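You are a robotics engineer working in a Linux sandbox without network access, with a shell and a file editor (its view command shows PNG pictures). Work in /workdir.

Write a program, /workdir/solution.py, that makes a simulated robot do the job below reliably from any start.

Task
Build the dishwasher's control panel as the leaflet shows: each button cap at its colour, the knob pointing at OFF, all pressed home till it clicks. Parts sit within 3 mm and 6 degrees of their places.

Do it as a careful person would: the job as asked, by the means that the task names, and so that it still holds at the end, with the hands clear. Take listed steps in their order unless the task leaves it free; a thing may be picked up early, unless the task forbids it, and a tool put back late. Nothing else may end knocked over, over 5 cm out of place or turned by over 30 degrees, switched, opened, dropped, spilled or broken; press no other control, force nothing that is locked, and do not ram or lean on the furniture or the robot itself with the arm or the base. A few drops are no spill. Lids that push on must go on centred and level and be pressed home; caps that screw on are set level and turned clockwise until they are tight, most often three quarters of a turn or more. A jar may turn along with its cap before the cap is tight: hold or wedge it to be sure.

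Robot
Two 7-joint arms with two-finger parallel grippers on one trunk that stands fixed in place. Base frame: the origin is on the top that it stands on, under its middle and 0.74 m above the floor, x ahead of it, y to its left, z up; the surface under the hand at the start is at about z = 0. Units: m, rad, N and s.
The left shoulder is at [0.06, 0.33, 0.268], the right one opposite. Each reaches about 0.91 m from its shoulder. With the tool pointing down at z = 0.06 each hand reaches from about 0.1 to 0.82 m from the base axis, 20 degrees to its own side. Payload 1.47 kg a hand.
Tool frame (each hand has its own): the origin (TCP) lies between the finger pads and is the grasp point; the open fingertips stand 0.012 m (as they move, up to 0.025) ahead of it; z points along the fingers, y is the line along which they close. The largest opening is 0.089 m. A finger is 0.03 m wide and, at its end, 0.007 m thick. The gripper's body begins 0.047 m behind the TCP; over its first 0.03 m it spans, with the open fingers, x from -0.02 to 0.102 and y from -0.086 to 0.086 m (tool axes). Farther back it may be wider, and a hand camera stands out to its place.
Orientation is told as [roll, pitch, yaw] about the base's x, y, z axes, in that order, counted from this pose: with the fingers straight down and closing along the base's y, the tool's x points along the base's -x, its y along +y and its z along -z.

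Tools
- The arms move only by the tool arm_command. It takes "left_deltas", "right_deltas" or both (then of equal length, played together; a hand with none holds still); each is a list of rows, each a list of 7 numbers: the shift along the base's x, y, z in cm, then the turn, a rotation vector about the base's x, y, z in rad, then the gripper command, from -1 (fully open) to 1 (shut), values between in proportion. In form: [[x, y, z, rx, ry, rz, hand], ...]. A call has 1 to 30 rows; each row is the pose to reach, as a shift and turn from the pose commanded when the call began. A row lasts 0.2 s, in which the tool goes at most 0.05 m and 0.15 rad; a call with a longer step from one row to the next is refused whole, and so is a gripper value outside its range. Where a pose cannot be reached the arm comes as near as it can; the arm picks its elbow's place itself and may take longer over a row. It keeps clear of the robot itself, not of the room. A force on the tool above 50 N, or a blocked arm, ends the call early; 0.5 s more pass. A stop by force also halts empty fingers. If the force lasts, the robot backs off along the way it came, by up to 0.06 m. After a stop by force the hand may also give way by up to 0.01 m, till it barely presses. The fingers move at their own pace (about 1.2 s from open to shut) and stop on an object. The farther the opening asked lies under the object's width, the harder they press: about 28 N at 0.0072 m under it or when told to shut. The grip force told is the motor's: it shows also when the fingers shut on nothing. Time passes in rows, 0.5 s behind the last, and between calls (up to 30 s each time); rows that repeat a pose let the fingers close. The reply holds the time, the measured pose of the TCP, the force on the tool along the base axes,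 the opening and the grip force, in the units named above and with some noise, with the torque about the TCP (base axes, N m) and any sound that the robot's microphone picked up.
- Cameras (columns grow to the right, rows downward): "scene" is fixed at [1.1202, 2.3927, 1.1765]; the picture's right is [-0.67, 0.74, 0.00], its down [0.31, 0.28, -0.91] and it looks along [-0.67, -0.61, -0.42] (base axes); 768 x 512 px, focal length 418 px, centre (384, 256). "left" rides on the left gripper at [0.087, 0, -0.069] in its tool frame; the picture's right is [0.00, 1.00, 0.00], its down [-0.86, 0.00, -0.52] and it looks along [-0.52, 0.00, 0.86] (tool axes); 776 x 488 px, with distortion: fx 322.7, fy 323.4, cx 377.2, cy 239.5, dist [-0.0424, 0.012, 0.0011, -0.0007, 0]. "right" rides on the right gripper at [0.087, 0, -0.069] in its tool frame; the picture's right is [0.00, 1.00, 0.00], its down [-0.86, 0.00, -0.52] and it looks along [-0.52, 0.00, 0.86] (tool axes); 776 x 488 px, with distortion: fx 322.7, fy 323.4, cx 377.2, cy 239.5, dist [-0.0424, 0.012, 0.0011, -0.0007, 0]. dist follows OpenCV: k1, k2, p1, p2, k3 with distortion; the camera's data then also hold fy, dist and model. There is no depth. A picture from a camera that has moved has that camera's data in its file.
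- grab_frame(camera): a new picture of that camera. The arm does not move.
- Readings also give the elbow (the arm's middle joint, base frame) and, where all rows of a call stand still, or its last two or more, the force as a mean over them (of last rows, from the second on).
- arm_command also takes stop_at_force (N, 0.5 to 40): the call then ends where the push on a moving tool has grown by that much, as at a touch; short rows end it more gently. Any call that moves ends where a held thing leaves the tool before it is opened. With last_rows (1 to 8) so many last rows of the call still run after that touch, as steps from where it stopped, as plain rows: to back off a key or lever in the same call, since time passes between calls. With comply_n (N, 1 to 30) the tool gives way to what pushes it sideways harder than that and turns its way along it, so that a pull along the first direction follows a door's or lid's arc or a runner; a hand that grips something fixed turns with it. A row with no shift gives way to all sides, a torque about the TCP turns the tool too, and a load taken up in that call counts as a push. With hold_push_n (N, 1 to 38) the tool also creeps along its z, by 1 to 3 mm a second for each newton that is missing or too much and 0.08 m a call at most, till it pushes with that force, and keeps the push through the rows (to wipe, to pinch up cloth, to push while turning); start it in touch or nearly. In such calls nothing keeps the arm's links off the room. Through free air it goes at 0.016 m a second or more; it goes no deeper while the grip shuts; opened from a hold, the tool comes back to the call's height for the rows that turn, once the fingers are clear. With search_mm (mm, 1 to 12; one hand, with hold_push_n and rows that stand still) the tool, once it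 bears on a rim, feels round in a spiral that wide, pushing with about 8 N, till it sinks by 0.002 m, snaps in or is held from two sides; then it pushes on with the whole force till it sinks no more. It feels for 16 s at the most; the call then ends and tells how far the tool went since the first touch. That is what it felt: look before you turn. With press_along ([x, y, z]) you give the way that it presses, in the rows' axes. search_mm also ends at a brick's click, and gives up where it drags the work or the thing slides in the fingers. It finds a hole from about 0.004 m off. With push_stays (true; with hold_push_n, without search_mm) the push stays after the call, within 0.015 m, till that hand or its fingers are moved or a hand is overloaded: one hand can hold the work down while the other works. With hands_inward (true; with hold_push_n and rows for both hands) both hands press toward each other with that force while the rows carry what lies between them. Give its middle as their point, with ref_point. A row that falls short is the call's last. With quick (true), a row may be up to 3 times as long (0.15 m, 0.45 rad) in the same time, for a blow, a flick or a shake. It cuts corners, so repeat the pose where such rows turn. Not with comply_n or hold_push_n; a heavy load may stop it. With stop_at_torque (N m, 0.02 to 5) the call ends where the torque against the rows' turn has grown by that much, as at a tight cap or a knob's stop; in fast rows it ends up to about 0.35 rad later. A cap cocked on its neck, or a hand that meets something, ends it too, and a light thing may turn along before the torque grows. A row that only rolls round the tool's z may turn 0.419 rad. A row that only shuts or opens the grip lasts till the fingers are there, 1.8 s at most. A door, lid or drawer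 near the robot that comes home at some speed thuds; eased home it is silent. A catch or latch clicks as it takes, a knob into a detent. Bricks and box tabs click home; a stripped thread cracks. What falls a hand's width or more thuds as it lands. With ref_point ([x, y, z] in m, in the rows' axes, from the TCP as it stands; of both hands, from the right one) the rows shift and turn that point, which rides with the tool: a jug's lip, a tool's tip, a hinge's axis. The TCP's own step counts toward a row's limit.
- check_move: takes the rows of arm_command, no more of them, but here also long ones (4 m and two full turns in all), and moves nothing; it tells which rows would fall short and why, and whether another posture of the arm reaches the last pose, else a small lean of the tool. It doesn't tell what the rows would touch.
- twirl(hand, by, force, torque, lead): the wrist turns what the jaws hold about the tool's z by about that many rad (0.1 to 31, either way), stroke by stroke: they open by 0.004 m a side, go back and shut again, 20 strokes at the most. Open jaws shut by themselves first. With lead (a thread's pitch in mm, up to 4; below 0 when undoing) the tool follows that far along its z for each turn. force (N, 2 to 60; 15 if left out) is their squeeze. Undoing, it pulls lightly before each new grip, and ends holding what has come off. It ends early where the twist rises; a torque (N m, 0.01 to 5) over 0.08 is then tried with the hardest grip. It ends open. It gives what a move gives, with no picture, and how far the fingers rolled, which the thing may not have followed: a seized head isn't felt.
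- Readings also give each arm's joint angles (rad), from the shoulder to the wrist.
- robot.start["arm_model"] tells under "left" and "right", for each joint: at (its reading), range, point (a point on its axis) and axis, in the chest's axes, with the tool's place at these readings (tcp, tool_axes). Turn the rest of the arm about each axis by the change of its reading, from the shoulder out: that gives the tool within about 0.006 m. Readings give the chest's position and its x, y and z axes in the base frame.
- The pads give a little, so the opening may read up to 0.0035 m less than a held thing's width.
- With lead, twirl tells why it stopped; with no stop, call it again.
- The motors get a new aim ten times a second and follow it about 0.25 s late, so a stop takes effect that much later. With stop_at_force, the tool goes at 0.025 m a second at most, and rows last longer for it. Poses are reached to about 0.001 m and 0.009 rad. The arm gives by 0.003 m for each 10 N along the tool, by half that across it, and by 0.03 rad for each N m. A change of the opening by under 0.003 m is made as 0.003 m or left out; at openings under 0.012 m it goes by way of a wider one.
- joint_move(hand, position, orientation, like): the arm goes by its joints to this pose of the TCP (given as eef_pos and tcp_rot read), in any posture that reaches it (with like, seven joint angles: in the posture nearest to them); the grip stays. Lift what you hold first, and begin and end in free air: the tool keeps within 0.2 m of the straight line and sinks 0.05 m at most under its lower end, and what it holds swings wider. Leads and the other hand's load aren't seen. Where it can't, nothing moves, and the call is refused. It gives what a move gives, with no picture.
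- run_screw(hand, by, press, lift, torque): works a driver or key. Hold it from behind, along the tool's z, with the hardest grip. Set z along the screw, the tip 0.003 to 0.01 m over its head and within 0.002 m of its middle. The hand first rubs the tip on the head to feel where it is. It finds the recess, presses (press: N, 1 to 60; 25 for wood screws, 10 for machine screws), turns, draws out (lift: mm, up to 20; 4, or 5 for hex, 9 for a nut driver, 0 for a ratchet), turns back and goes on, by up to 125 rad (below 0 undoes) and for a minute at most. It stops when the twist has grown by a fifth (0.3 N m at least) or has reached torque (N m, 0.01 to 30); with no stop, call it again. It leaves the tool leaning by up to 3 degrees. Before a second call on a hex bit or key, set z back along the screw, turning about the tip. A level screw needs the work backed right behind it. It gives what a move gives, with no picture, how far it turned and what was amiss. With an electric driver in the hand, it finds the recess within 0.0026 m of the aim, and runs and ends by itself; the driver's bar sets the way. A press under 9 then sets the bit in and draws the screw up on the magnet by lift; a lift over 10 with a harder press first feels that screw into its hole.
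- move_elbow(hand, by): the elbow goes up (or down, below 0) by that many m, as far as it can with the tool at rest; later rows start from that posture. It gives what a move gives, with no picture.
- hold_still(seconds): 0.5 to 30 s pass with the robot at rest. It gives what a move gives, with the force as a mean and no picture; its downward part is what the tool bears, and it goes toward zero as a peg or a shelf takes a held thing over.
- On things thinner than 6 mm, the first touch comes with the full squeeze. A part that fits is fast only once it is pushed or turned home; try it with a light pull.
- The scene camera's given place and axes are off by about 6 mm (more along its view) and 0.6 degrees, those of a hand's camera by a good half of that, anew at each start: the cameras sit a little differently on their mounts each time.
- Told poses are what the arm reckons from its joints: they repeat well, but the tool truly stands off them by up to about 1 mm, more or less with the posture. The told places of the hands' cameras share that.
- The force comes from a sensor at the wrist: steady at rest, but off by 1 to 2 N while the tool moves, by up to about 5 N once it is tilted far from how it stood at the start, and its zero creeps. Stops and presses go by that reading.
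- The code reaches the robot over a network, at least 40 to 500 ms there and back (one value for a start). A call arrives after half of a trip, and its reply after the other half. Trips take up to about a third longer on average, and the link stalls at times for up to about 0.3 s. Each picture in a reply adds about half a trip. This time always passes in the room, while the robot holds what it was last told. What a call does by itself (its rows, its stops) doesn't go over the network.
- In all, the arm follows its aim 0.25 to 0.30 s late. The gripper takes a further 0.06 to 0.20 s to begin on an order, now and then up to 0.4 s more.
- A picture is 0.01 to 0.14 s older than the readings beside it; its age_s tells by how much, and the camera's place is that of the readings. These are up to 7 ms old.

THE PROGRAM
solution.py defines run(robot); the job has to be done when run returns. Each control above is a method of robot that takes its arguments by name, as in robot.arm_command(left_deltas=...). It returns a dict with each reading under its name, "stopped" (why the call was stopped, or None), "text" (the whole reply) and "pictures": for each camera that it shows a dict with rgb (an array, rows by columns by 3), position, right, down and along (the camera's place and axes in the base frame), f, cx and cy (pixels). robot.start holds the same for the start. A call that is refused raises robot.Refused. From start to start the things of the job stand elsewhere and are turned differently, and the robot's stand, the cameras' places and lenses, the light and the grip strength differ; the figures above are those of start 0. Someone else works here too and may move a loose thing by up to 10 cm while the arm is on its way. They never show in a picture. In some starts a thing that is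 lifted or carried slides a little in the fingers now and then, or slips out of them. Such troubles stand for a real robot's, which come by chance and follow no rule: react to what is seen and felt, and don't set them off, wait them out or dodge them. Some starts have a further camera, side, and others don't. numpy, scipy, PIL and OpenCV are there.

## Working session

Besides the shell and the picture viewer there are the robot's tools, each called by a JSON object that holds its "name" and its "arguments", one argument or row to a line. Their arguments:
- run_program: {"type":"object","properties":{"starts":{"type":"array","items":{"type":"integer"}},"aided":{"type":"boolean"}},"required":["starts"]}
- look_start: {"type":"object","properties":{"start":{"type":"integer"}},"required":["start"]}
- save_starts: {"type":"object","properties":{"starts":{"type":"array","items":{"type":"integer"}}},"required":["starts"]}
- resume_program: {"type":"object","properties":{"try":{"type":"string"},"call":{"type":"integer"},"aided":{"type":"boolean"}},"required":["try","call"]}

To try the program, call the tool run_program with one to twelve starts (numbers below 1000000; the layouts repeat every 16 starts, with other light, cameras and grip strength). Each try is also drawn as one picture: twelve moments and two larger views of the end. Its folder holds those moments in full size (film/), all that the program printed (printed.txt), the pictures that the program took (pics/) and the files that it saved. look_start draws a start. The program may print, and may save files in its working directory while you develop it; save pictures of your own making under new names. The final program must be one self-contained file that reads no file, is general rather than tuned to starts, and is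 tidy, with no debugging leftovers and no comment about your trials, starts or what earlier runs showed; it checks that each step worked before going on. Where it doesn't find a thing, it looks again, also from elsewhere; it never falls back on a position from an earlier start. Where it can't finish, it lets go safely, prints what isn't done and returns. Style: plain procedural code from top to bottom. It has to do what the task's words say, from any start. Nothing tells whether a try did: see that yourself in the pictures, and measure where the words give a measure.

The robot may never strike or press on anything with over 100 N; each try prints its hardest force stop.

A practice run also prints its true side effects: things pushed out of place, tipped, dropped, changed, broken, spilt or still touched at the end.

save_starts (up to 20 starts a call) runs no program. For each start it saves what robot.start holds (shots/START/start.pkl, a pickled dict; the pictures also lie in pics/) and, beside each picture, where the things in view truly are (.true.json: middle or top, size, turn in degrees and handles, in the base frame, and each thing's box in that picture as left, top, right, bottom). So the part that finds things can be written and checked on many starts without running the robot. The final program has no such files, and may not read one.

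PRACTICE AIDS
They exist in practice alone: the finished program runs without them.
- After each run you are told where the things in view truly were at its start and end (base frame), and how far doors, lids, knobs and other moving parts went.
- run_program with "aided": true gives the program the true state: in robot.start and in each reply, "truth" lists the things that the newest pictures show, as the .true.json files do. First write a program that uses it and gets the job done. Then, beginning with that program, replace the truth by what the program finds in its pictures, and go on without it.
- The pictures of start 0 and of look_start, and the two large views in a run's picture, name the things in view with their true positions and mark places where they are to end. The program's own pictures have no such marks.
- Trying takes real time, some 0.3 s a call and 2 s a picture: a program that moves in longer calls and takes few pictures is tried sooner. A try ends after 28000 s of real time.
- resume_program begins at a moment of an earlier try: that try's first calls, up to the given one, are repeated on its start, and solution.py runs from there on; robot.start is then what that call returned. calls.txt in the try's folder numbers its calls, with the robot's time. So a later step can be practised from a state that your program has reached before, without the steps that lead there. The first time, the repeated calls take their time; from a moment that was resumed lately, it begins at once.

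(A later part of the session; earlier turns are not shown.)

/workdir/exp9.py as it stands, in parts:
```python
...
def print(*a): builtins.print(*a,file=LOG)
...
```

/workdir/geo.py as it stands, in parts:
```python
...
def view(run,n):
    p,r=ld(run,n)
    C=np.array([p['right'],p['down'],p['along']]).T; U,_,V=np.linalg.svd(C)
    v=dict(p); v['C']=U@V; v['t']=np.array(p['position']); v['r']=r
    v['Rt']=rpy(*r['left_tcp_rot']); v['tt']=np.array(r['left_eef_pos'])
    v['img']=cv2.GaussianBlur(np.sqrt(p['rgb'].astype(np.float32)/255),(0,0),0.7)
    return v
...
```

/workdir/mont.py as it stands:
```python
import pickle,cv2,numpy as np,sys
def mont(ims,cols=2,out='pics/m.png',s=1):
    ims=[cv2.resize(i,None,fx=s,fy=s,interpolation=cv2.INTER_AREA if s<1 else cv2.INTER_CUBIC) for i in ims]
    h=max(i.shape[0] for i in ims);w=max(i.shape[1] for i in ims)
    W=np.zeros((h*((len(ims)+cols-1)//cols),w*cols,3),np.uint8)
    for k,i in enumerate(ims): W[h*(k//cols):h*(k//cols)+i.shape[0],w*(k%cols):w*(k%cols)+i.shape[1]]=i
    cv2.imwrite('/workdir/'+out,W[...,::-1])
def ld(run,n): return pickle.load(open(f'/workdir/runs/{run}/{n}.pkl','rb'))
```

View /workdir/pics/m.png

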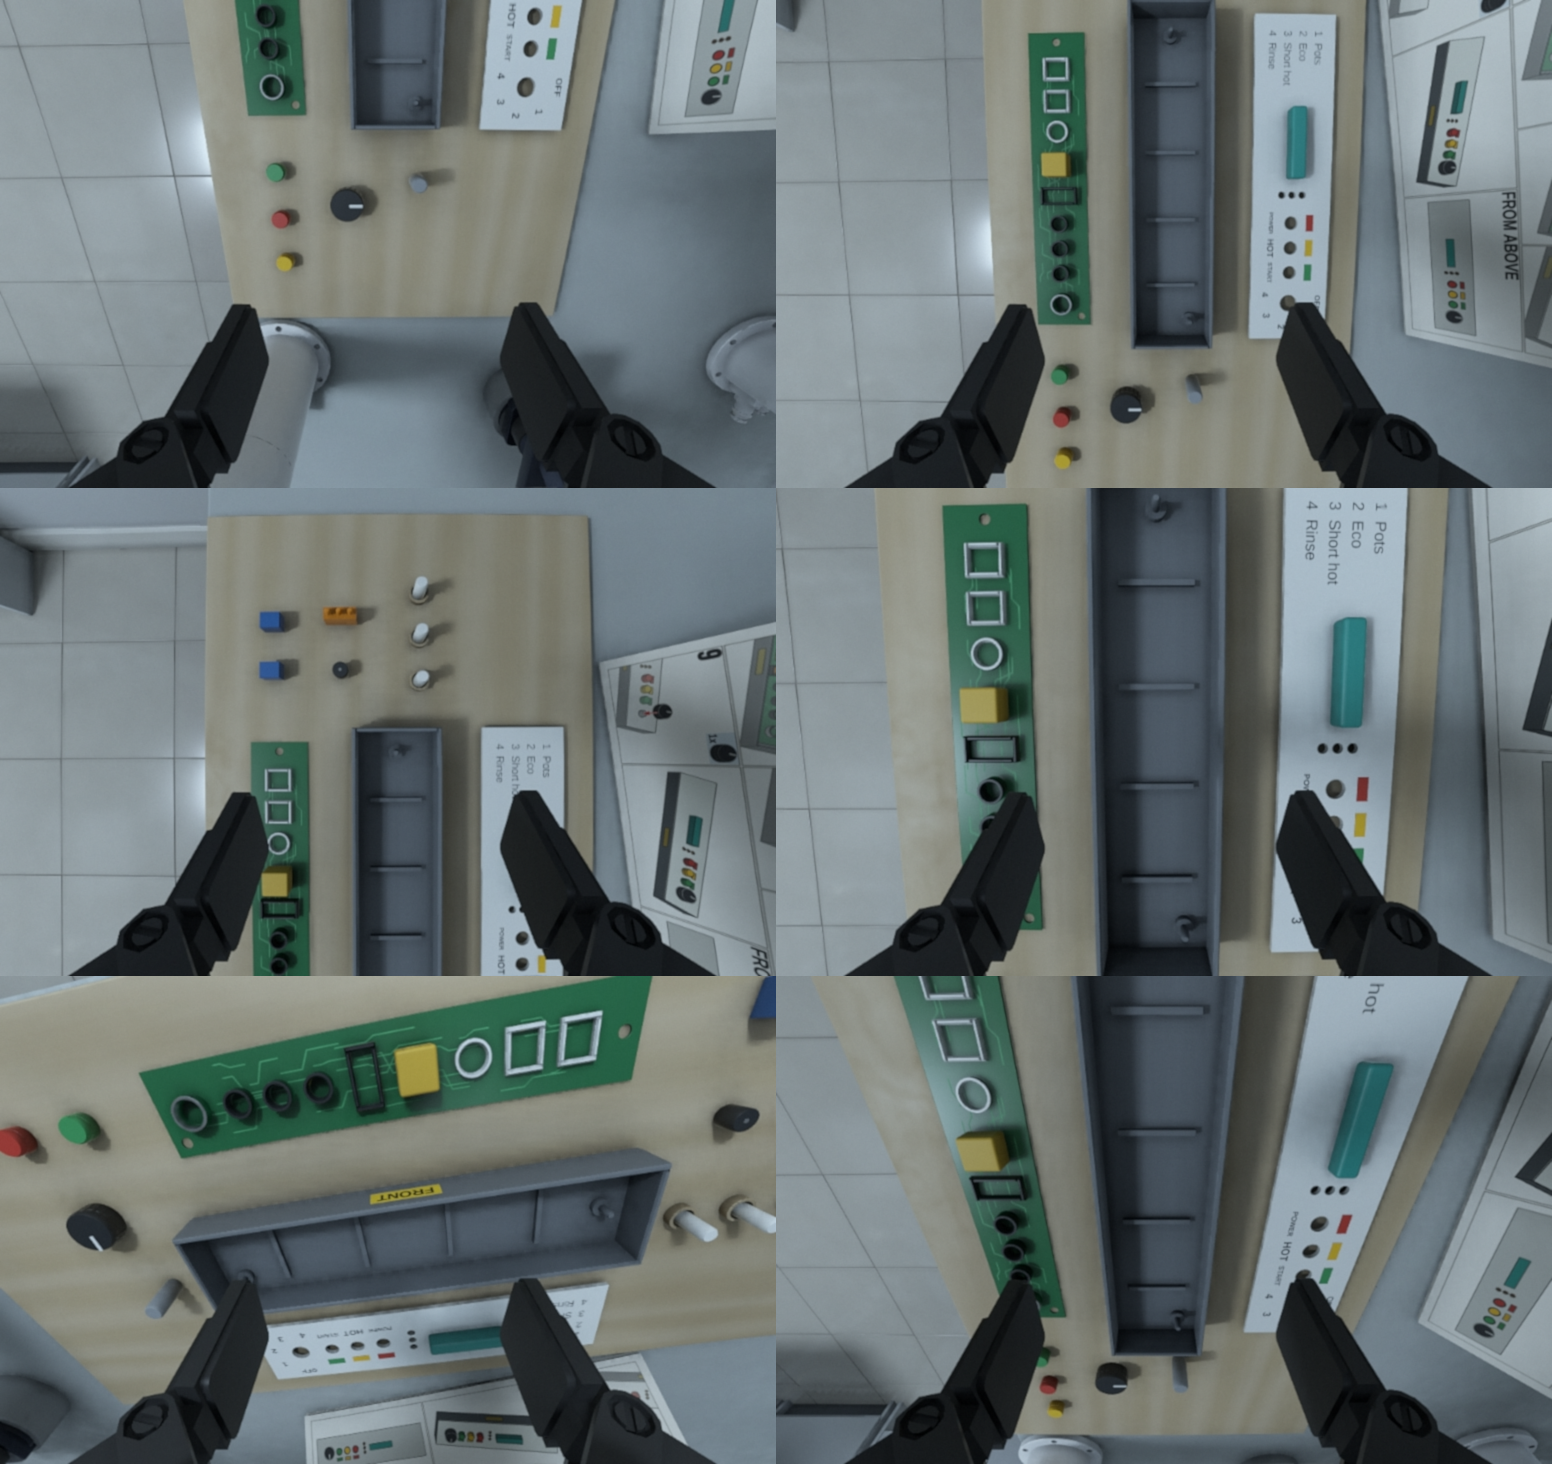

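```bash
cd /workdir && python3 -c "
from mont import *
mont([ld('009_start9','board_'+n)[0]['rgb'] for n in '1234'],2)
ims=[]
for r,p in (('009_start3','relay2'),('009_start7','board'),('009_start8','knob')):
    ims+=[ld(r,p+'_'+n)[0]['rgb'] for n in 'a01']
mont(ims,3,'pics/m2.png',0.66)
"
```

```text
(no output)
```

View /workdir/pics/m.png

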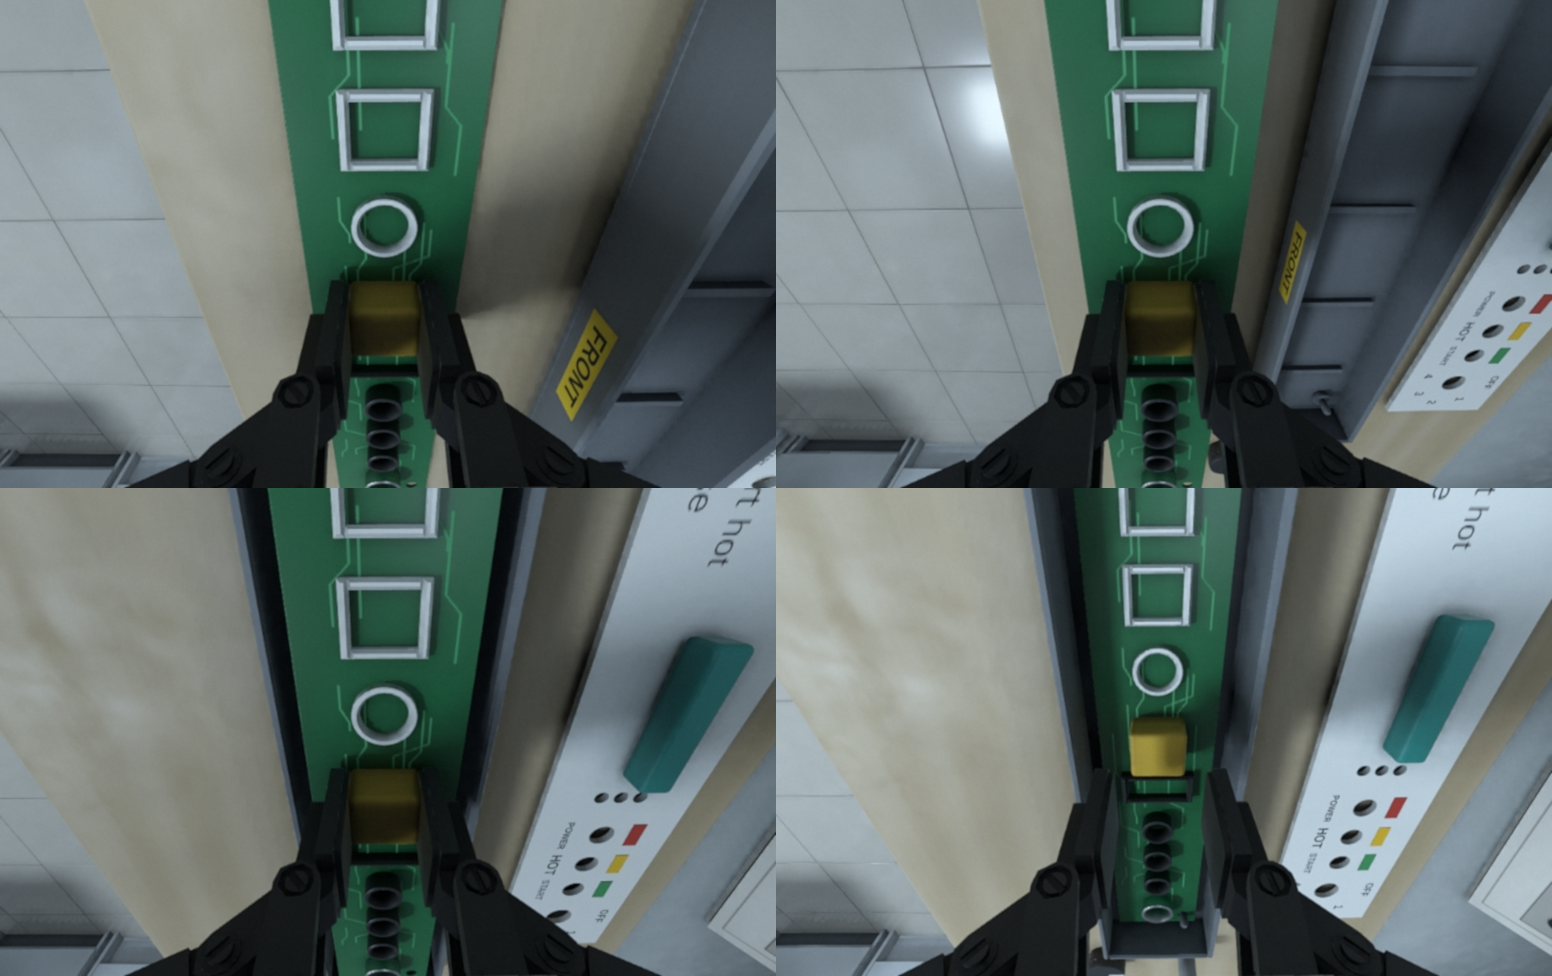

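View /workdir/pics/m2.png

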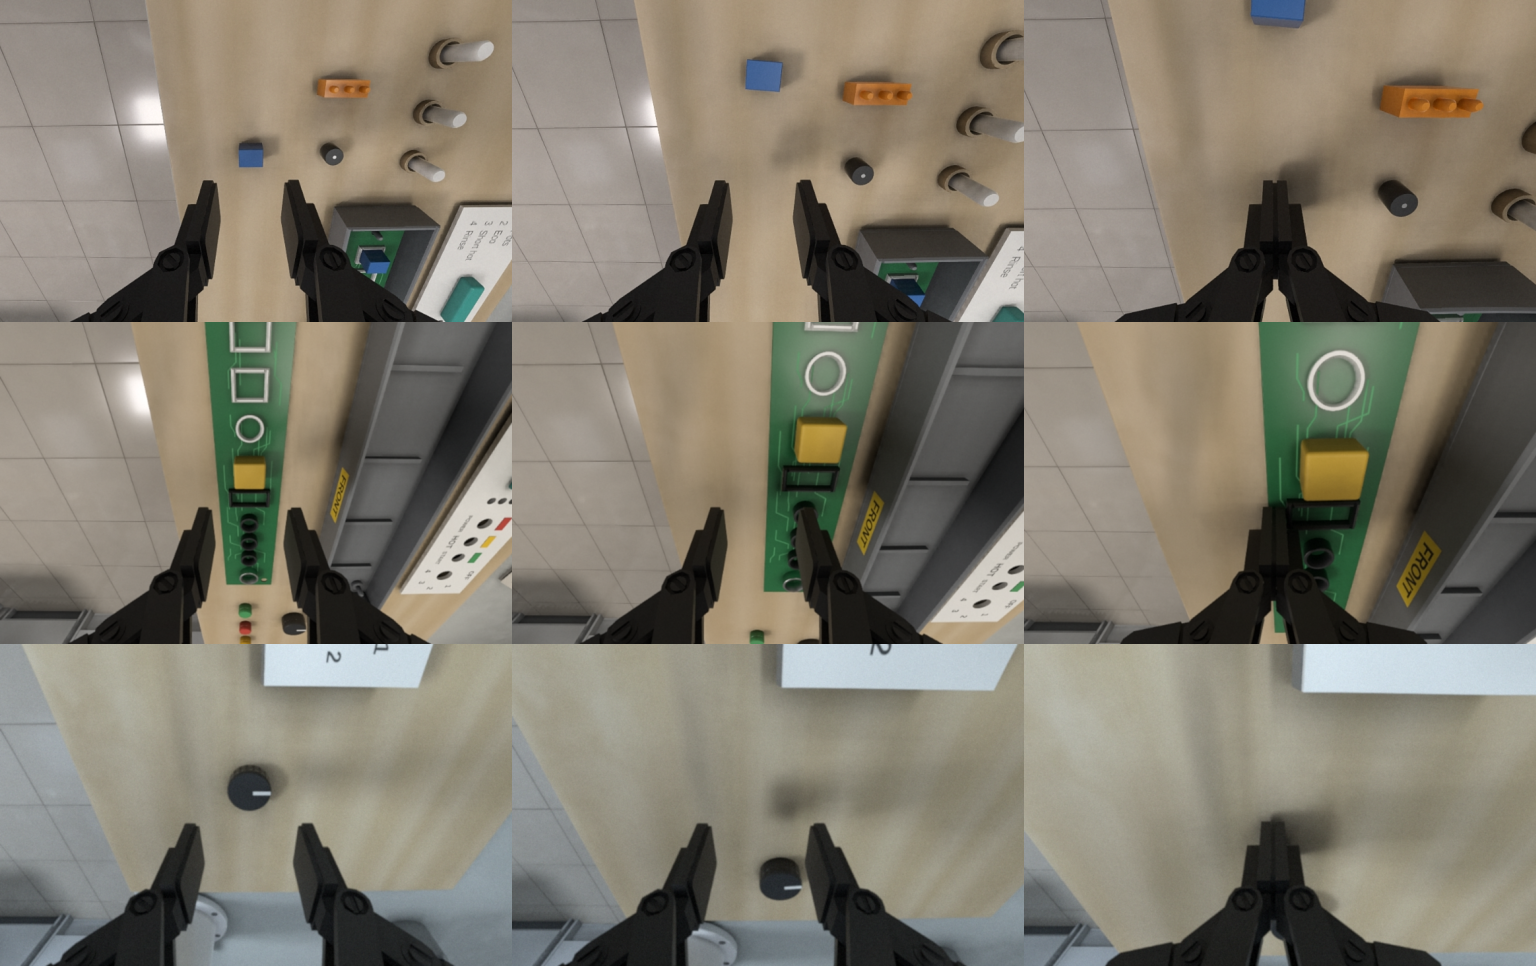

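```bash
cd /workdir && python3 -c "
from mont import *
ims=[]
def g(im): return (255*(im[170:440,250:510]/255.)**0.6).astype(np.uint8)
for r,p in (('009_start4','knob'),('009_start9','yellow'),('009_start0','yellow')):
    ims+=[g(ld(r,p+'_'+n)[0]['rgb']) for n in '1234']
mont(ims,4,'pics/m.png',1.5)
"; grep -A4 -E '^knob' runs/009_start4/log.txt | cut -c1-170;  grep -A4 -E '^yellow' runs/009_start9/log.txt | cut -c1-170; for s in 0 3 4 5 6 7 8 9; do echo s$s; grep -E '^[a-z]+[0-9]?$|grip|hover|touch' runs/009_start$s/log.txt | awk '/^[a-z]/{printf "%s: ",$1} /grip/{printf "%s ",$(NF-1)} /hover/{printf "%s ",$(NF-1)} /touch/{printf "%s | ",substr($2,8)}'; echo; done
```

```text
knob
  grip 416.3 [280.2, 235.7, 37.4] [0.001, 0.002, 3.141] F [0.5, 0.2, -0.1] M [-0.03, 0.06, -0.01] 0.036 27.9
  hover 421.2 [398.0, 185.3, 94.8] [0.001, 0.002, 3.142] F [0.4, 0.0, -0.5] M [0.0, 0.07, 0.01] 0.0356 28.0
  touch bottom=49.1 424.2 [398.3, 185.3, 78.1] [0.001, 0.002, 3.142] F [0.6, -0.3, 0.2] M [0.03, 0.07, 0.01] 0.0356 27.5
  push bottom=49.2 425.6 [398.2, 185.3, 78.2] [0.003, 0.007, 3.141] F [0.3, 0.1, 0.7] M [-0.01, 0.08, 0.02] 0.0356 27.8
yellow
  grip 387.2 [218.5, 309.3, 39.9] [-0.002, -0.299, -3.138] F [-0.1, 0.3, 0.1] M [-0.07, -0.03, 0.03] 0.0197 28.2
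  hover 395.0 [466.1, 184.7, 93.1] [0.0, -0.302, -3.14] F [0.0, 0.5, 0.0] M [-0.1, -0.02, 0.04] 0.0191 27.5
  touch bottom=60.5 396.6 [466.4, 184.8, 91.3] [0.0, -0.302, -3.14] F [0.1, 0.2, 1.2] M [-0.04, 0.0, 0.02] 0.0191 28.1
  push bottom=60.4 398.1 [466.7, 184.9, 91.2] [0.0, -0.304, -3.14] F [-0.1, 0.3, 2.3] M [-0.05, 0.02, 0.02] 0.0191 28.4
s0
board: 0.026 0.026 21.1 | relay1: 0.02 0.02 24.0 | relay2: 0.02 0.02 24.7 | guide: 0.032 0.032 23.8 | buzzer: 0.0161 0.0161 24.7 | stem1: 0.012 0.012 23.2 | stem2: 0.012 0.012 22.6 | stem3: 0.012 0.012 23.1 | shaft: 0.0161 0.0161 22.4 | front: 0.0161 0.0161 41.6 | red: 0.0195 0.0195 49.3 | yellow: 0.0195 0.0195 50.6 | green: 0.0195 0.0195 52.7 | knob: 0.0359 0.0359 50.0 | 
s3
board: 0.026 0.026 26.3 | relay1: 0.02 0.02 23.9 | relay2: 0.0 guide: 0.0319 0.0319 23.4 | buzzer: 0.0161 0.0161 24.4 | stem1: 0.0121 0.0121 23.1 | stem2: 0.0121 0.0121 23.4 | stem3: 0.0121 0.0121 22.6 | shaft: 0.0161 0.0161 23.4 | front: 0.0161 0.0 33.2 | red: 0.0196 0.0196 48.4 | yellow: 0.0196 0.0196 47.7 | green: 0.0196 0.0196 47.9 | knob: 0.0361 0.0361 48.3 | 
s4
board: 0.026 0.026 20.8 | relay1: 0.02 0.02 25.3 | relay2: 0.02 0.02 24.7 | guide: 0.0321 0.0321 22.6 | buzzer: 0.016 0.016 24.7 | stem1: 0.012 0.012 23.6 | stem2: 0.012 0.012 22.8 | stem3: 0.012 0.012 22.8 | shaft: 0.016 0.016 22.9 | front: 0.016 0.016 41.4 | red: 0.0196 0.0196 50.5 | yellow: 0.0196 0.0196 50.6 | green: 0.0196 0.0196 51.0 | knob: 0.036 0.0356 49.1 | 
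s5
board: 0.0259 0.0259 20.6 | relay1: 0.02 0.02 24.0 | relay2: 0.02 0.02 24.4 | guide: 0.0321 0.0321 23.0 | buzzer: 0.0159 0.0159 24.4 | stem1: 0.0119 0.0119 23.4 | stem2: 0.0119 0.0119 22.8 | stem3: 0.0119 0.0119 23.5 | shaft: 0.0159 0.0159 22.6 | front: 0.0159 0.0159 41.2 | red: 0.0197 0.0197 49.9 | yellow: 0.0197 0.0197 50.6 | green: 0.0197 0.0197 49.8 | knob: 0.0359 0.0359 50.7 | 
s6
board: 0.026 0.026 30.8 | relay1: 0.02 0.02 26.2 | relay2: 0.02 0.02 26.8 | guide: 0.032 0.032 28.1 | buzzer: 0.016 0.016 24.4 | stem1: 0.012 0.012 22.9 | stem2: 0.012 0.012 28.1 | stem3: 0.012 0.012 23.7 | shaft: 0.016 0.016 29.2 | front: 0.016 0.016 41.6 | red: 0.0196 0.0196 50.7 | yellow: 0.0196 0.0196 50.7 | green: 0.0196 0.0196 50.2 | knob: 0.036 0.036 50.0 | 
s7
board: 0.0 relay1: 0.02 0.02 15.9 | relay2: 0.02 0.02 16.1 | guide: 0.0321 0.0321 17.5 | buzzer: 0.0159 0.0159 15.3 | stem1: 0.0119 0.0119 21.0 | stem2: 0.0119 0.0119 27.9 | stem3: 0.0119 0.0119 15.8 | shaft: 0.0159 0.0159 15.1 | front: 0.0159 0.0159 41.0 | red: 0.0197 0.0197 50.2 | yellow: 0.0197 0.0197 50.8 | green: 0.0197 0.0197 50.0 | knob: 0.0359 0.0359 50.9 | 
s8
board: 0.0261 0.0261 20.9 | relay1: 0.0201 0.0201 24.2 | relay2: 0.0201 0.0201 24.5 | guide: 0.0321 0.0321 23.0 | buzzer: 0.0159 0.0159 25.2 | stem1: 0.012 0.012 23.0 | stem2: 0.012 0.012 22.1 | stem3: 0.012 0.012 22.5 | shaft: 0.0159 0.0159 23.2 | front: 0.0159 0.0159 40.8 | red: 0.0195 0.0195 50.6 | yellow: 0.0195 0.0195 51.1 | green: 0.0195 0.0195 50.1 | knob: 0.0 
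s9
board: 0.0261 0.0261 31.3 | relay1: 0.02 0.02 27.0 | relay2: 0.02 0.02 26.9 | guide: 0.0319 0.0319 29.1 | buzzer: 0.0159 0.0159 27.0 | stem1: 0.0119 0.0119 28.5 | stem2: 0.0119 0.0119 32.7 | stem3: 0.0119 0.0119 35.3 | shaft: 0.0159 0.0159 23.2 | front: 0.0159 0.0159 50.2 | red: 0.0197 0.0197 58.1 | yellow: 0.0197 0.0191 60.5 | green: 0.0197 0.0197 61.7 | knob: 0.036 0.036 60.2 | 
```

View /workdir/pics/m.png

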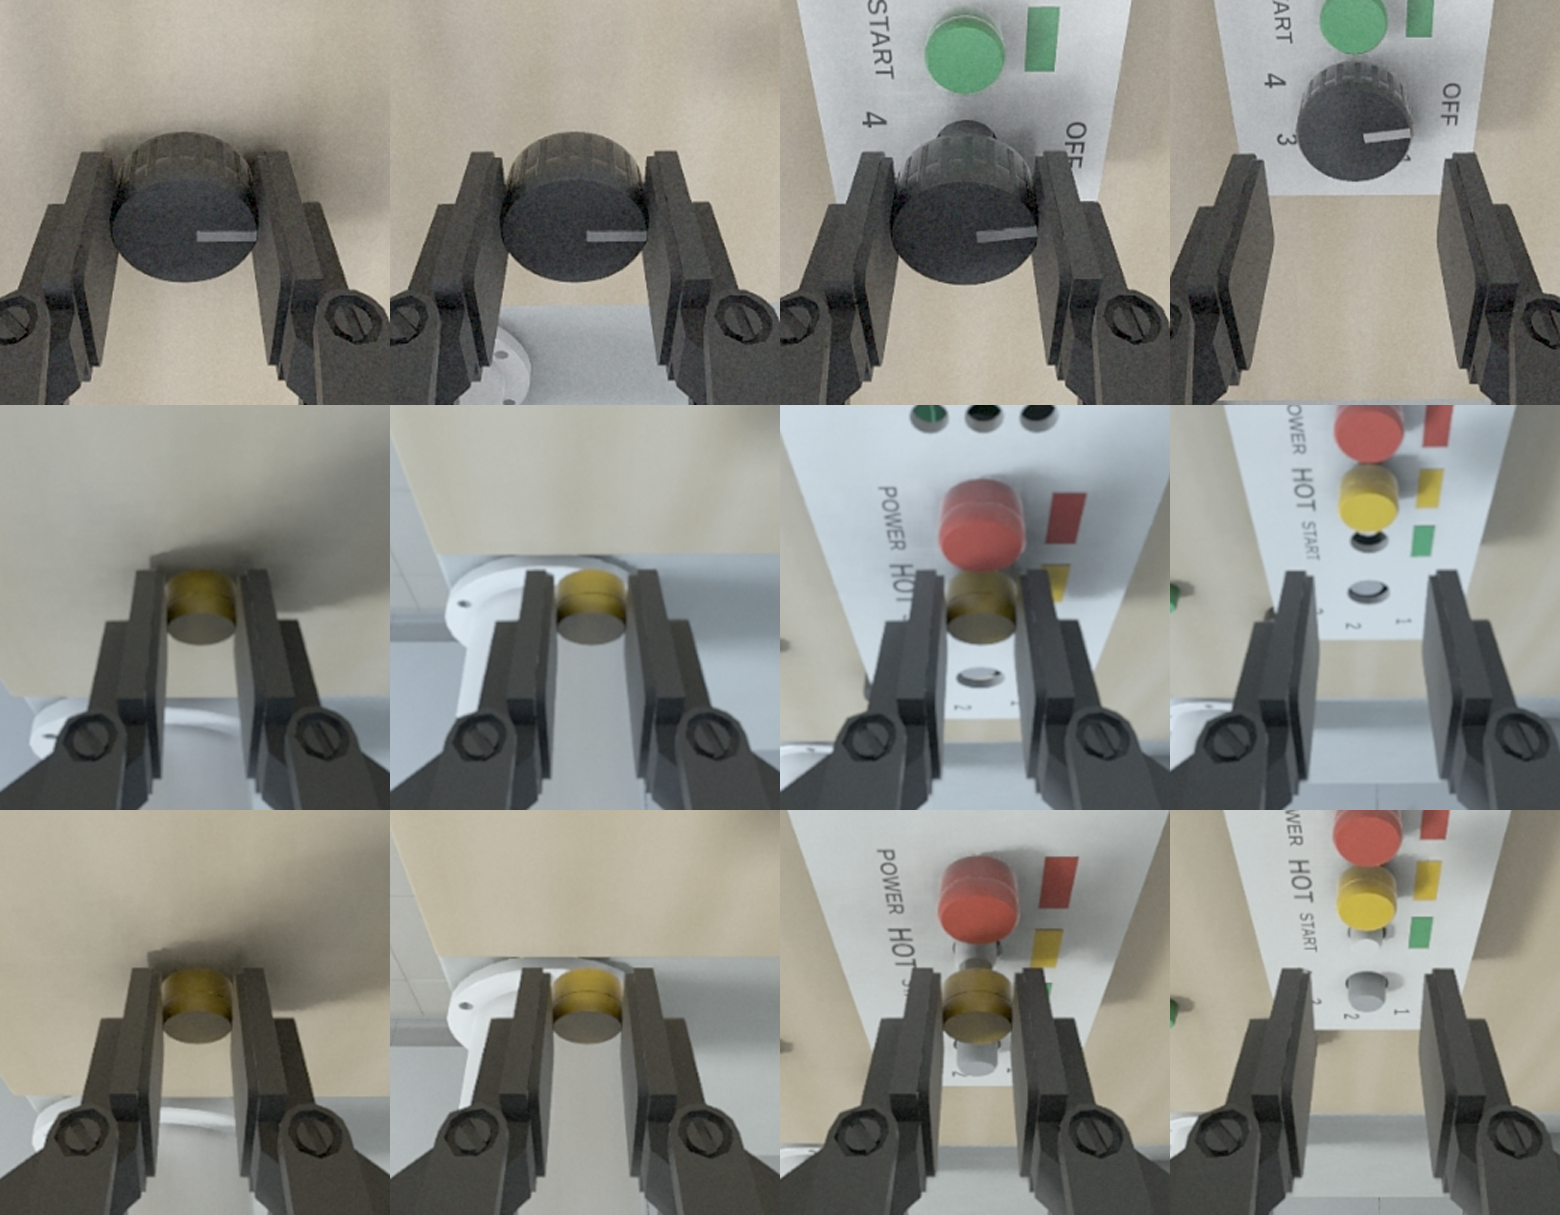

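```bash
cd /workdir
python3 -c "
from mont import *
import glob,os
fs=sorted(glob.glob('runs/004_start1/g*.pkl')); print([(os.path.basename(f),pickle.load(open(f,'rb'))[1]['left_opening']) for f in fs])
p,r=ld('009_start9','s0'); print({k:v for k,v in p.items() if k!='rgb'}); print(r.keys())
st=pickle.load(open('shots/0/start.pkl','rb')); print(st['arm_model']['left']['range'])
"; grep -n -i -B2 -A1 'left the' runs/009_start3/log.txt | cut -c1-220; grep -n 'left the' runs/009_start3/calls.txt | cut -c1-300; head -c 900 runs/009_start3/calls.txt
```

```text
[('g05.pkl', 0.0667), ('g10.pkl', 0.0441), ('g12.pkl', 0.0359), ('g14.pkl', 0.0269), ('g15.pkl', 0.0199), ('g17.pkl', 0.0129), ('g20.pkl', 0.0)]
{'position': array([0.3598, 0.1993, 0.3596]), 'right': array([ 0.0018, -1.    ,  0.0012]), 'down': array([-0.9418, -0.0013,  0.3363]), 'along': array([-0.3363, -0.0017, -0.9418]), 'f': 322.7, 'cx': 377.2, 'cy': 239.5, 'fy': 323.4, 'dist': array([-0.0424,  0.012 ,  0.0011, -0.0007,  0.    ]), 'model': 'radial', 'age_s': 0.028}
dict_keys(['stopped', 'text', 'clock', 'left_eef_pos', 'left_tcp_rot', 'left_ft_force', 'left_moment', 'left_opening', 'left_grasp_force', 'left_joint angles', 'left_elbow', 'right_eef_pos', 'right_tcp_rot', 'right_ft_force', 'right_moment', 'right_opening', 'right_grasp_force', 'right_joint angles', 'right_elbow', "left joints allow a turn about the tool's z of", 'chest position', 'chest axes'])
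[[-3.05433, 3.05433], [-2.02458, 2.05949], [-3.05433, 3.05433], [-0.05236, 3.15905], [-3.05433, 3.05433], [-1.65806, 3.10669], [-3.05433, 3.05433]]
71-front
72-  grip 290.9 [552.2, 55.7, 45.9] [-0.002, 0.0, -3.142] F [0.4, -0.1, -0.6] M [-0.01, -0.18, 0.02] 0.0161 27.7
73:   > ['stopped in row 2 (left hand): the held thing left the tool; the commanded pose is now the measured one']
74-  hover 298.0 [552.2, 184.9, 101.1] [-0.002, -0.002, -3.14] F [-0.1, -0.3, 0.1] M [0.05, -0.03, -0.01] 0.0 22.7
1 1.1 s arm_command
2 2.7 s arm_command
3 6.0 s joint_move
4 7.8 s arm_command
5 8.0 s grab_frame
6 9.7 s arm_command
7 9.8 s grab_frame
8 11.7 s arm_command
9 11.9 s grab_frame
10 13.7 s arm_command
11 13.9 s grab_frame
12 17.0 s arm_command
13 17.1 s grab_frame
14 20.0 s arm_command
15 20.2 s grab_frame
16 23.1 s arm_command
17 23.2 s grab_frame
18 26.1 s arm_command
19 27.0 s arm_command
20 28.6 s arm_command
21 28.7 s grab_frame
22 29.6 s arm_command
23 29.8 s grab_frame
24 32.1 s arm_command
25 33.3 s arm_command
26 33.4 s grab_frame
27 35.0 s arm_command
28 36.0 s arm_command
29 36.1 s grab_frame
30 37.5 s arm_command
31 38.7 s arm_command
32 38.9 s grab_frame
33 42.0 s arm_command
34 43.8 s arm_command
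35 45.4 s arm_command
36 47.1 s arm_command
37 47.2 s grab_frame
38 48.1 s arm_command
39 50.4 s arm_command
40 50.5 s grab_frame
41 52.2 s arm_command
42 52.3 s grab_frame
43 55.4 
```

```bash
cd /workdir && python3 -c "
from mont import *
ims=[]
for p in ['relay1','guide','buzzer','stem2','shaft','red','green','knob']:
    ims+=[ld('009_start5',p+'_0')[0]['rgb'][130:330,280:480]]
for p in ['relay1','guide','buzzer','stem2','shaft','red','green','knob']:
    ims+=[ld('009_start5',p+'_2')[0]['rgb'][220:420,280:480]]
mont(ims,4,'pics/m.png',1.9)
"
```

```text
(no output)
```

View /workdir/pics/m.png

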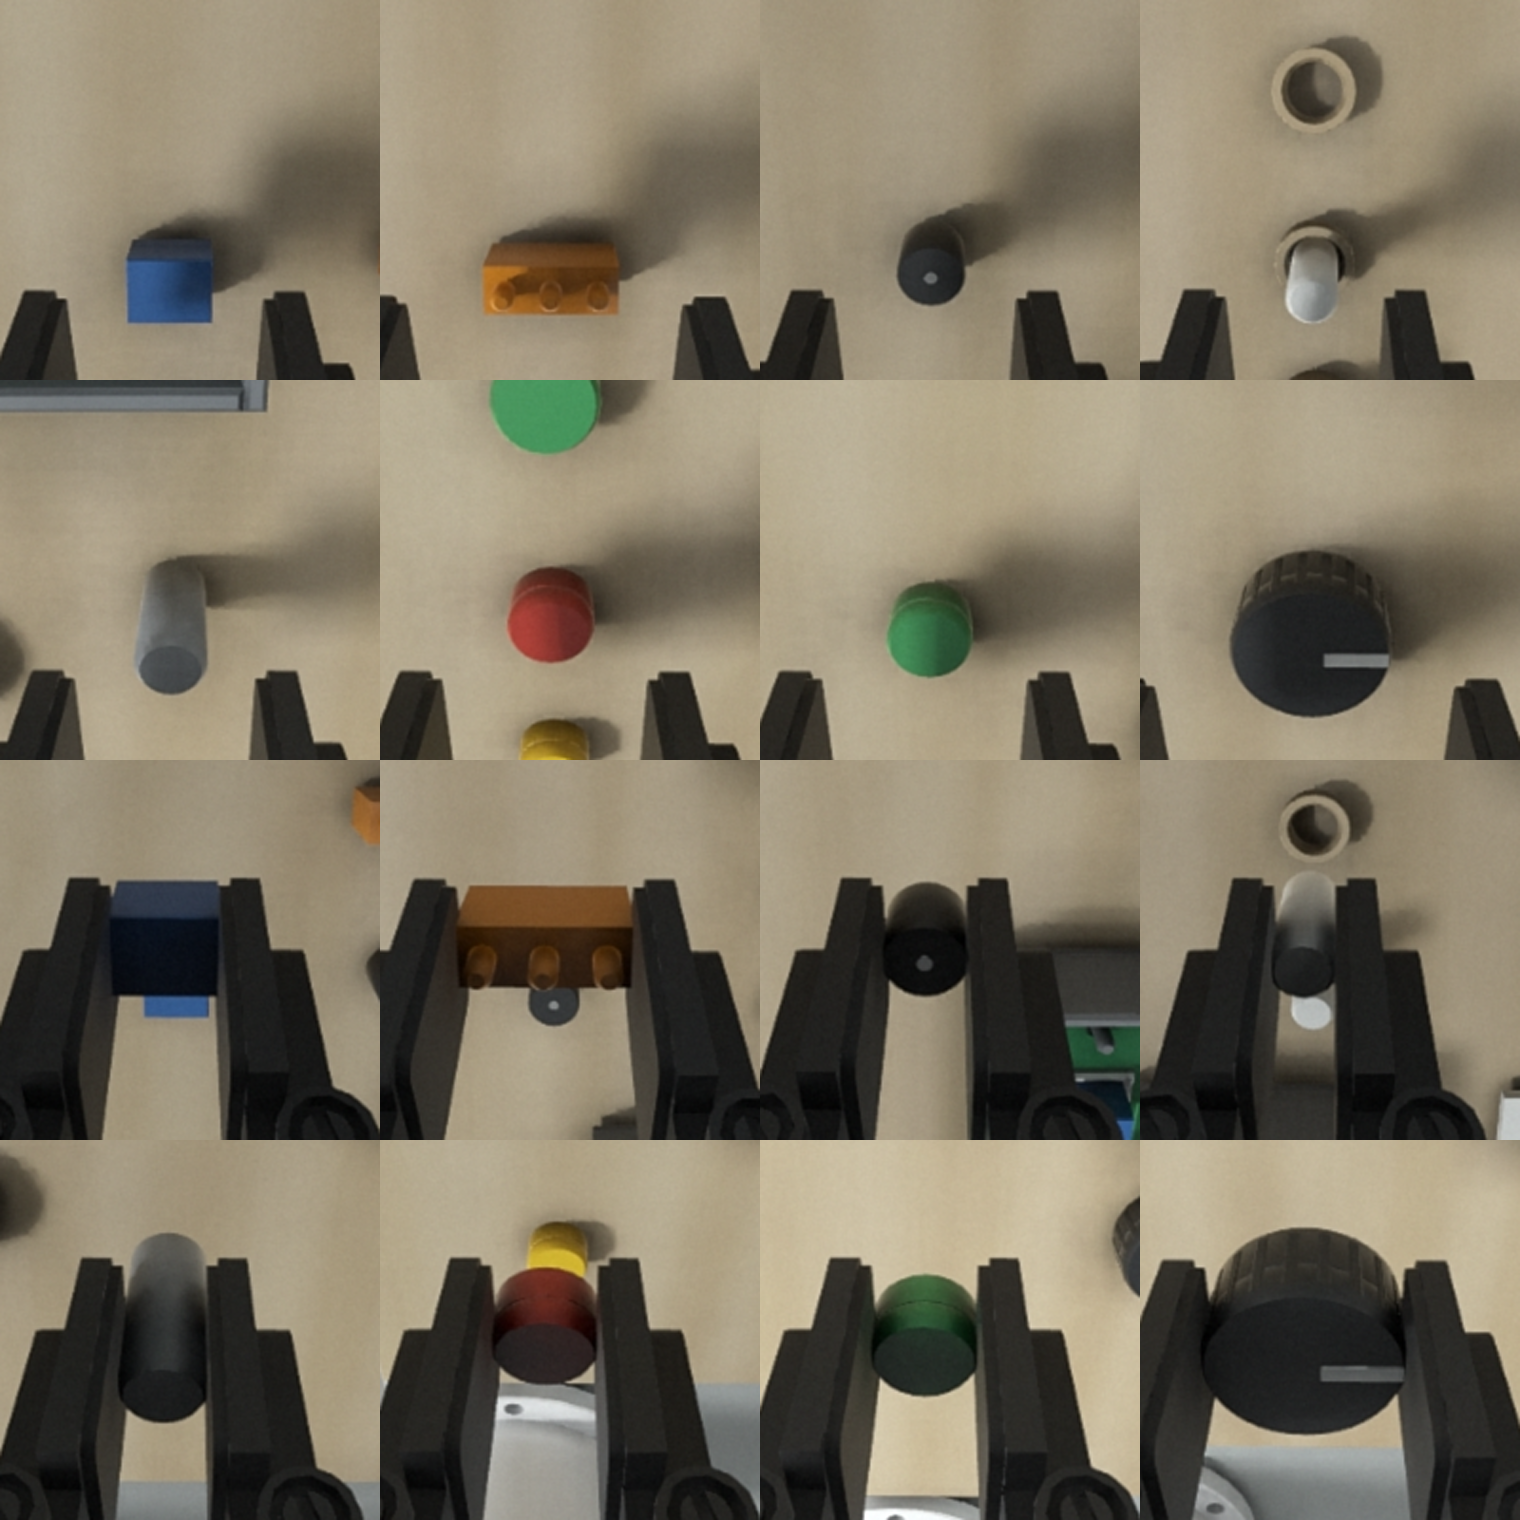

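```bash
cd /workdir && cat > vis.py <<'E'
import cv2
import numpy as np
from scipy.optimize import least_squares
from scipy.spatial.transform import Rotation

MM = 0.001
STATE = {"mount": np.zeros(6), "sheet": 0.009}

def solid(x, y, size, z0, z1, bevel=0.0):
    """Corner points of an upright box (size = length, width) or cylinder (size = diameter), from mm."""
    if np.ndim(size):
        unit, half = np.array([[1, 1], [-1, 1], [-1, -1], [1, -1.0]]), np.array(size) / 2
    else:
        angle = np.arange(32) * np.pi / 16
        unit, half = np.c_[np.cos(angle), np.sin(angle)], size / 2
    rings = [(half, z0), (half, z1 - bevel), (half - bevel, z1)]
    return MM * np.vstack([np.c_[unit * h + (x, y), np.full(len(unit), z)] for h, z in rings])

def rot_z(a): return Rotation.from_rotvec([0, 0, a]).as_matrix()
def placed(points, pose):
    """pose = x, y, z, yaw[, pitch]"""
    return points @ Rotation.from_euler("yz", [pose[4] if len(pose)>4 else 0, pose[3]]).as_matrix().T + pose[:3]

def make_view(picture, reading):
    axes = np.array([picture["right"], picture["down"], picture["along"]]).T
    u, _, vt = np.linalg.svd(axes)
    log = cv2.GaussianBlur(np.log(picture["rgb"].astype(np.float32) + 12), (0, 0), 0.8)
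    basis = np.array([[0.13, 0.13, 0.13], [1, -1, 0], [0.5, 0.5, -1]], np.float32)
    R=Rotation.from_euler("xyz", reading["left_tcp_rot"]).as_matrix() @ np.diag([-1.0, 1, -1])
    v=dict(picture, axes=u @ vt, tone=log @ basis.T, tcp=np.array(reading["left_eef_pos"]), tool=R, opening=reading["left_opening"])
    v["free"]=clear_of_fingers(v)
    return v

def camera(view, mount=None):
    m = STATE["mount"] if mount is None else mount
    return view["position"] + view["axes"] @ m[:3], view["axes"] @ Rotation.from_rotvec(m[3:]).as_matrix()

def project(view, points, mount=None):
    eye, axes = camera(view, mount)
    q = (points - eye) @ axes
    depth = np.maximum(q[..., 2], 1e-3)
    x, y = q[..., 0] / depth, q[..., 1] / depth
    k1, k2, p1, p2 = view["dist"][:4]
    r2 = np.minimum(x * x + y * y, 4)
    s = 1 + k1 * r2 + k2 * r2 * r2
    return np.stack([view["f"] * (x * s + 2 * p1 * x * y + p2 * (r2 + 2 * x * x)) + view["cx"],
                     view["fy"] * (y * s + p1 * (r2 + 2 * y * y) + 2 * p2 * x * y) + view["cy"]], -1)

def clear_of_fingers(view):
    mask = np.zeros(view["rgb"].shape[:2], np.uint8)
    mask[5:-5, 5:-5] = 1
    half = view["opening"] / 2
    tip = np.interp(view["opening"], [0.04, 0.067, 0.089], [0.025, 0.02, 0.012])
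    for side in (-1, 1):
        for blocks in (((tip, 0.0, 0.008, .016), (tip - 0.055, 0.0, 0.019, .016)),((tip-.024,.004,.019,.016),(tip-.045,0.004,.045,.02)), ((tip-.045,.006,.045,.02),(tip-.065,-.002,.09,.025))):
            corners = [(sx * w, side * (half + y), z) for z, a, b, w in blocks for y in (a, b) for sx in (-1, 1)]
            uv = project(view, np.array(corners) @ view["tool"].T + view["tcp"])
            cv2.fillConvexPoly(mask, cv2.convexHull(uv.astype(np.int32)), 0)
    return cv2.erode(mask, np.ones((7, 7), np.uint8)) > 0

def lookup(image, uv):
    uv = np.clip(uv, -1e4, 1e4).astype(np.float32)
    return cv2.remap(image, uv[..., 0], uv[..., 1], cv2.INTER_LINEAR)

def outline(view, model, pose):
    """Points on the silhouettes of a model's solids, and their directions, in the model's frame."""
    eye = camera(view)[0]
    points, along = [], []
    for corners in model:
        rays = placed(corners, pose) - eye
        ring = corners[cv2.convexHull((rays[:, :2] / -rays[:, 2:]).astype(np.float32), returnPoints=False)[:, 0]]
        step = np.roll(ring, -1, 0) - ring
        length = np.linalg.norm(step, axis=1)
        end = np.cumsum(length)
        count = int(np.clip(end[-1] / 0.002, 12, 160))
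        at = (np.arange(count) + 0.5) * end[-1] / count
        i = np.searchsorted(end, at)
        along.append(step[i] / length[i, None])
        points.append(ring[i] + along[-1] * (at - end[i] + length[i])[:, None])
    return np.vstack(points), np.vstack(along)

def match_edges(view, model, pose, reach):
    points, along = outline(view, model, pose)
    uv = project(view, placed(points, pose))
    seen = lookup(view["free"].astype(np.uint8), uv[None])[0] > 0
    points, along, uv = points[seen], along[seen], uv[seen]
    if not len(uv):
        return points, uv, uv, 0
    t = project(view, placed(points + 1e-4 * along, pose)) - uv
    t /= np.linalg.norm(t, axis=1, keepdims=True) + 1e-12
    n = np.c_[-t[:, 1], t[:, 0]]
    s = np.arange(-reach - 1.5, reach + 1.51, 0.5)
    ray = uv[:, None] + n[:, None] * s[:, None]
    profile = sum(lookup(view["tone"], ray + k * t[:, None]) for k in (-1.2, 0, 1.2)) / 3
    slope = np.linalg.norm(profile[:, 4:] - profile[:, :-4], axis=2)
    slope *= lookup(view["free"].astype(np.uint8), ray[:, 2:-2])
    i = (slope[:, 1:-1] / (1 + 0.5 * (s[3:-3] / reach) ** 2)).argmax(1) + 1
    a, b, c = (slope[np.arange(len(i)), i + k] for k in (-1, 0, 1))
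    shift = s[i + 2] + 0.25 * np.clip((a - c) / np.minimum(a - 2 * b + c, -1e-6), -2, 2)
    good = (b > 0.05) & (np.minimum(a,c)>0) & (b >= 0.98*np.maximum(a, c))
    return points[good], (uv + n * shift[:, None])[good], n[good], len(uv)

def misfit(view, edges, pose, mount=None):
    points, found, normal, _ = edges
    return ((project(view, placed(points, pose), mount) - found) * normal).sum(1)

def fit(views, model, pose, slack=(0.01, 0.01, 0, 0.1), reaches=(8, 4, 2.5, 1.5)):
    start, slack = np.array(pose, float), np.array(slack, float)
    x = np.zeros(len(start))
    for reach in reaches:
        edges = [match_edges(v, model, start + x * slack, reach) for v in views]
        def residual(x): return np.concatenate([misfit(v, e, start + x * slack) for v, e in zip(views, edges)] + [0.3*x])
        x = least_squares(residual, x, loss="cauchy", f_scale=reach / 3, max_nfev=12).x
    r=residual(x)[:-len(x)]
    hits=int((np.abs(r)<1).sum())
    return start + x * slack, hits / max(sum(e[3] for e in edges), 1), hits
E
cat > models.py <<'E'
from vis import *
BOARD=[solid(0,0,(316,60),0,1.7),solid(-132,0,22.8,1.7,11.2),solid(-14,0,(18,38),1.7,8),solid(18,0,(24,26),1.7,19.5,1),solid(54,0,22.6,1.7,6),solid(87,0,(23.5,27),1.7,5.5),solid(119,0,(23.5,27),1.7,5.5)]+[solid(x,0,17,1.7,11) for x in(-98,-71,-44)]
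FRONT=[solid(0,0,(344,84),4,9.2),solid(40,0,(72,16),9.2,25,2),solid(-132,0,18,9.2,9.2)]+[solid(x,0,14,9.2,9.2) for x in(-98,-71,-44)]+[solid(x,-20.2,(18,8),9.2,9.2) for x in(-98,-71,-44)]+[solid(-14,y,6.8,9.2,9.2) for y in(-11,0,11)]
CASE=[solid(0,0,(344,84),0,35.5)]
E
cat > dv.py <<'E'
from vis import *
import vis, pickle
from mont import mont, ld
np.set_printoptions(precision=2,suppress=True,linewidth=170)
def V(run,n):
    if isinstance(run,int): run='009_start%d'%run
    return make_view(*ld(run,n))
def draw(v,items,s=1,box=None,reach=1.5):
    im=v['rgb'].copy(); im[~v['free']]=im[~v['free']]*0.7+np.array([60,0,60])*.8
    x0,y0,x1,y1=box or (0,0,776,488)
    im=cv2.resize(im[y0:y1,x0:x1],None,fx=s,fy=s,interpolation=cv2.INTER_CUBIC)
    for model,pose in items:
        P,_=outline(v,model,np.array(pose))
        for u in project(v,placed(P,np.array(pose))):
            if abs(u).max()<2000: cv2.circle(im,tuple(((u-(x0,y0)+.5)*s-.5).round().astype(int).tolist()),0 if s<2 else 1,(255,0,0),-1)
    return im
def calibrate(views,things):
    models=[m for m,p in things]
    x=np.r_[np.zeros(6),STATE['sheet'],np.ravel([[p[0],p[1],p[3]] for m,p in things])]
    poses=lambda x:[np.array([a,b,x[6],c]) for a,b,c in x[7:].reshape(-1,3)]
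    for reach in (14,9,5,3,2,1.5):
        STATE['mount']=x[:6].copy()
        edges=[(v,k,match_edges(v,m if reach<6 else m[:1],p,reach)) for v in views for k,(m,p) in enumerate(zip(models,poses(x)))]
        def residual(x):
            ps=poses(x)
            return np.concatenate([misfit(v,e,ps[k],x[:6]) for v,k,e in edges]+[x[:3]/.01,x[3:6]/.02])
        s=least_squares(residual,x,loss='cauchy',f_scale=reach/3,x_scale=1e-3,max_nfev=10); x=s.x
    STATE['mount']=x[:6].copy()
    return x,np.median(abs(s.fun)),len(s.fun)/sum(e[2][3] for e in edges)
E
cat > t1.py <<'E'
from dv import *
from models import *
import time
M={}
for s in (0,3,4,5,6,7,8,9):
    STATE['mount']=np.zeros(6)
    vs=[V(s,n) for n in ('s1','s2','k0','k1','k2','k3')]
    t=time.time()
    x,e,f=calibrate(vs,[(CASE,(.53,.185,0,0)),(BOARD,(.53,.305,0,0)),(FRONT,(.53,.055,0,0))])
    print(s,x[:7]*1000,(x[7:]-[.53,.185,0,.53,.305,0,.53,.055,0])*1000,round(e,2),round(f,2),round(time.time()-t,1))
    M[s]=x
pickle.dump(M,open('cal.pkl','wb'))
it=[(m,[a,b,x[6],c]) for m,(a,b,c) in zip((CASE,BOARD,FRONT),x[7:].reshape(-1,3))]
mont([draw(V(9,n),it) for n in ('k1','k3','board_a','board_0')]+[draw(V(9,n),[]) for n in ('stem1_3','knob_4')],2)
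E
python3 t1.py
```

```text
0 [-1.24  0.35 -3.76  1.49 -5.42 -0.25  8.13] [-1.12 -0.93 -1.81 -1.04 -0.89  0.01 -1.59 -1.8  -1.65] 0.29 0.6 1.3
3 [-1.38  1.87  1.84 -4.13  2.47  6.84  8.88] [-0.53 -0.77  1.45 -0.61 -0.43  2.06 -0.72 -1.91  0.98] 0.27 0.63 1.2
4 [ 1.5   2.15 -2.2  -1.24  2.22  6.34  8.85] [ 1.02 -0.11  0.3   1.15  0.31  0.89  0.74 -1.04  0.12] 0.24 0.62 1.2
5 [ 4.08 -1.56  9.4  -3.62 -4.58 -2.41  8.55] [ 0.45  0.48 -0.47  0.23  0.6   0.93 -0.18 -0.43 -0.66] 0.26 0.61 1.2
6 [ 2.17  1.5   2.94 -1.27 -0.39 -1.75  9.57] [ 0.93  0.74  3.58  0.52  1.11  4.    1.05 -0.07  2.75] 0.31 0.61 1.1
7 [-0.37 -0.57 -4.09  1.89  1.09 -4.08  9.66] [ 1.26  0.05  0.64  1.29  0.67  0.11  0.99 -1.    0.35] 0.27 0.57 1.1
8 [ 0.39  4.41  1.76  4.25  1.01  2.25 10.06] [ 0.35 -0.49  2.13  0.01  0.56  3.8   0.08 -1.49  2.92] 0.26 0.49 1.1
9 [-2.2  -1.61 -4.43  0.42 -0.23  4.51  9.06] [ 0.73 -1.18  0.82  0.66 -0.84  2.16  0.64 -1.78  1.22] 0.3 0.54 0.8
```

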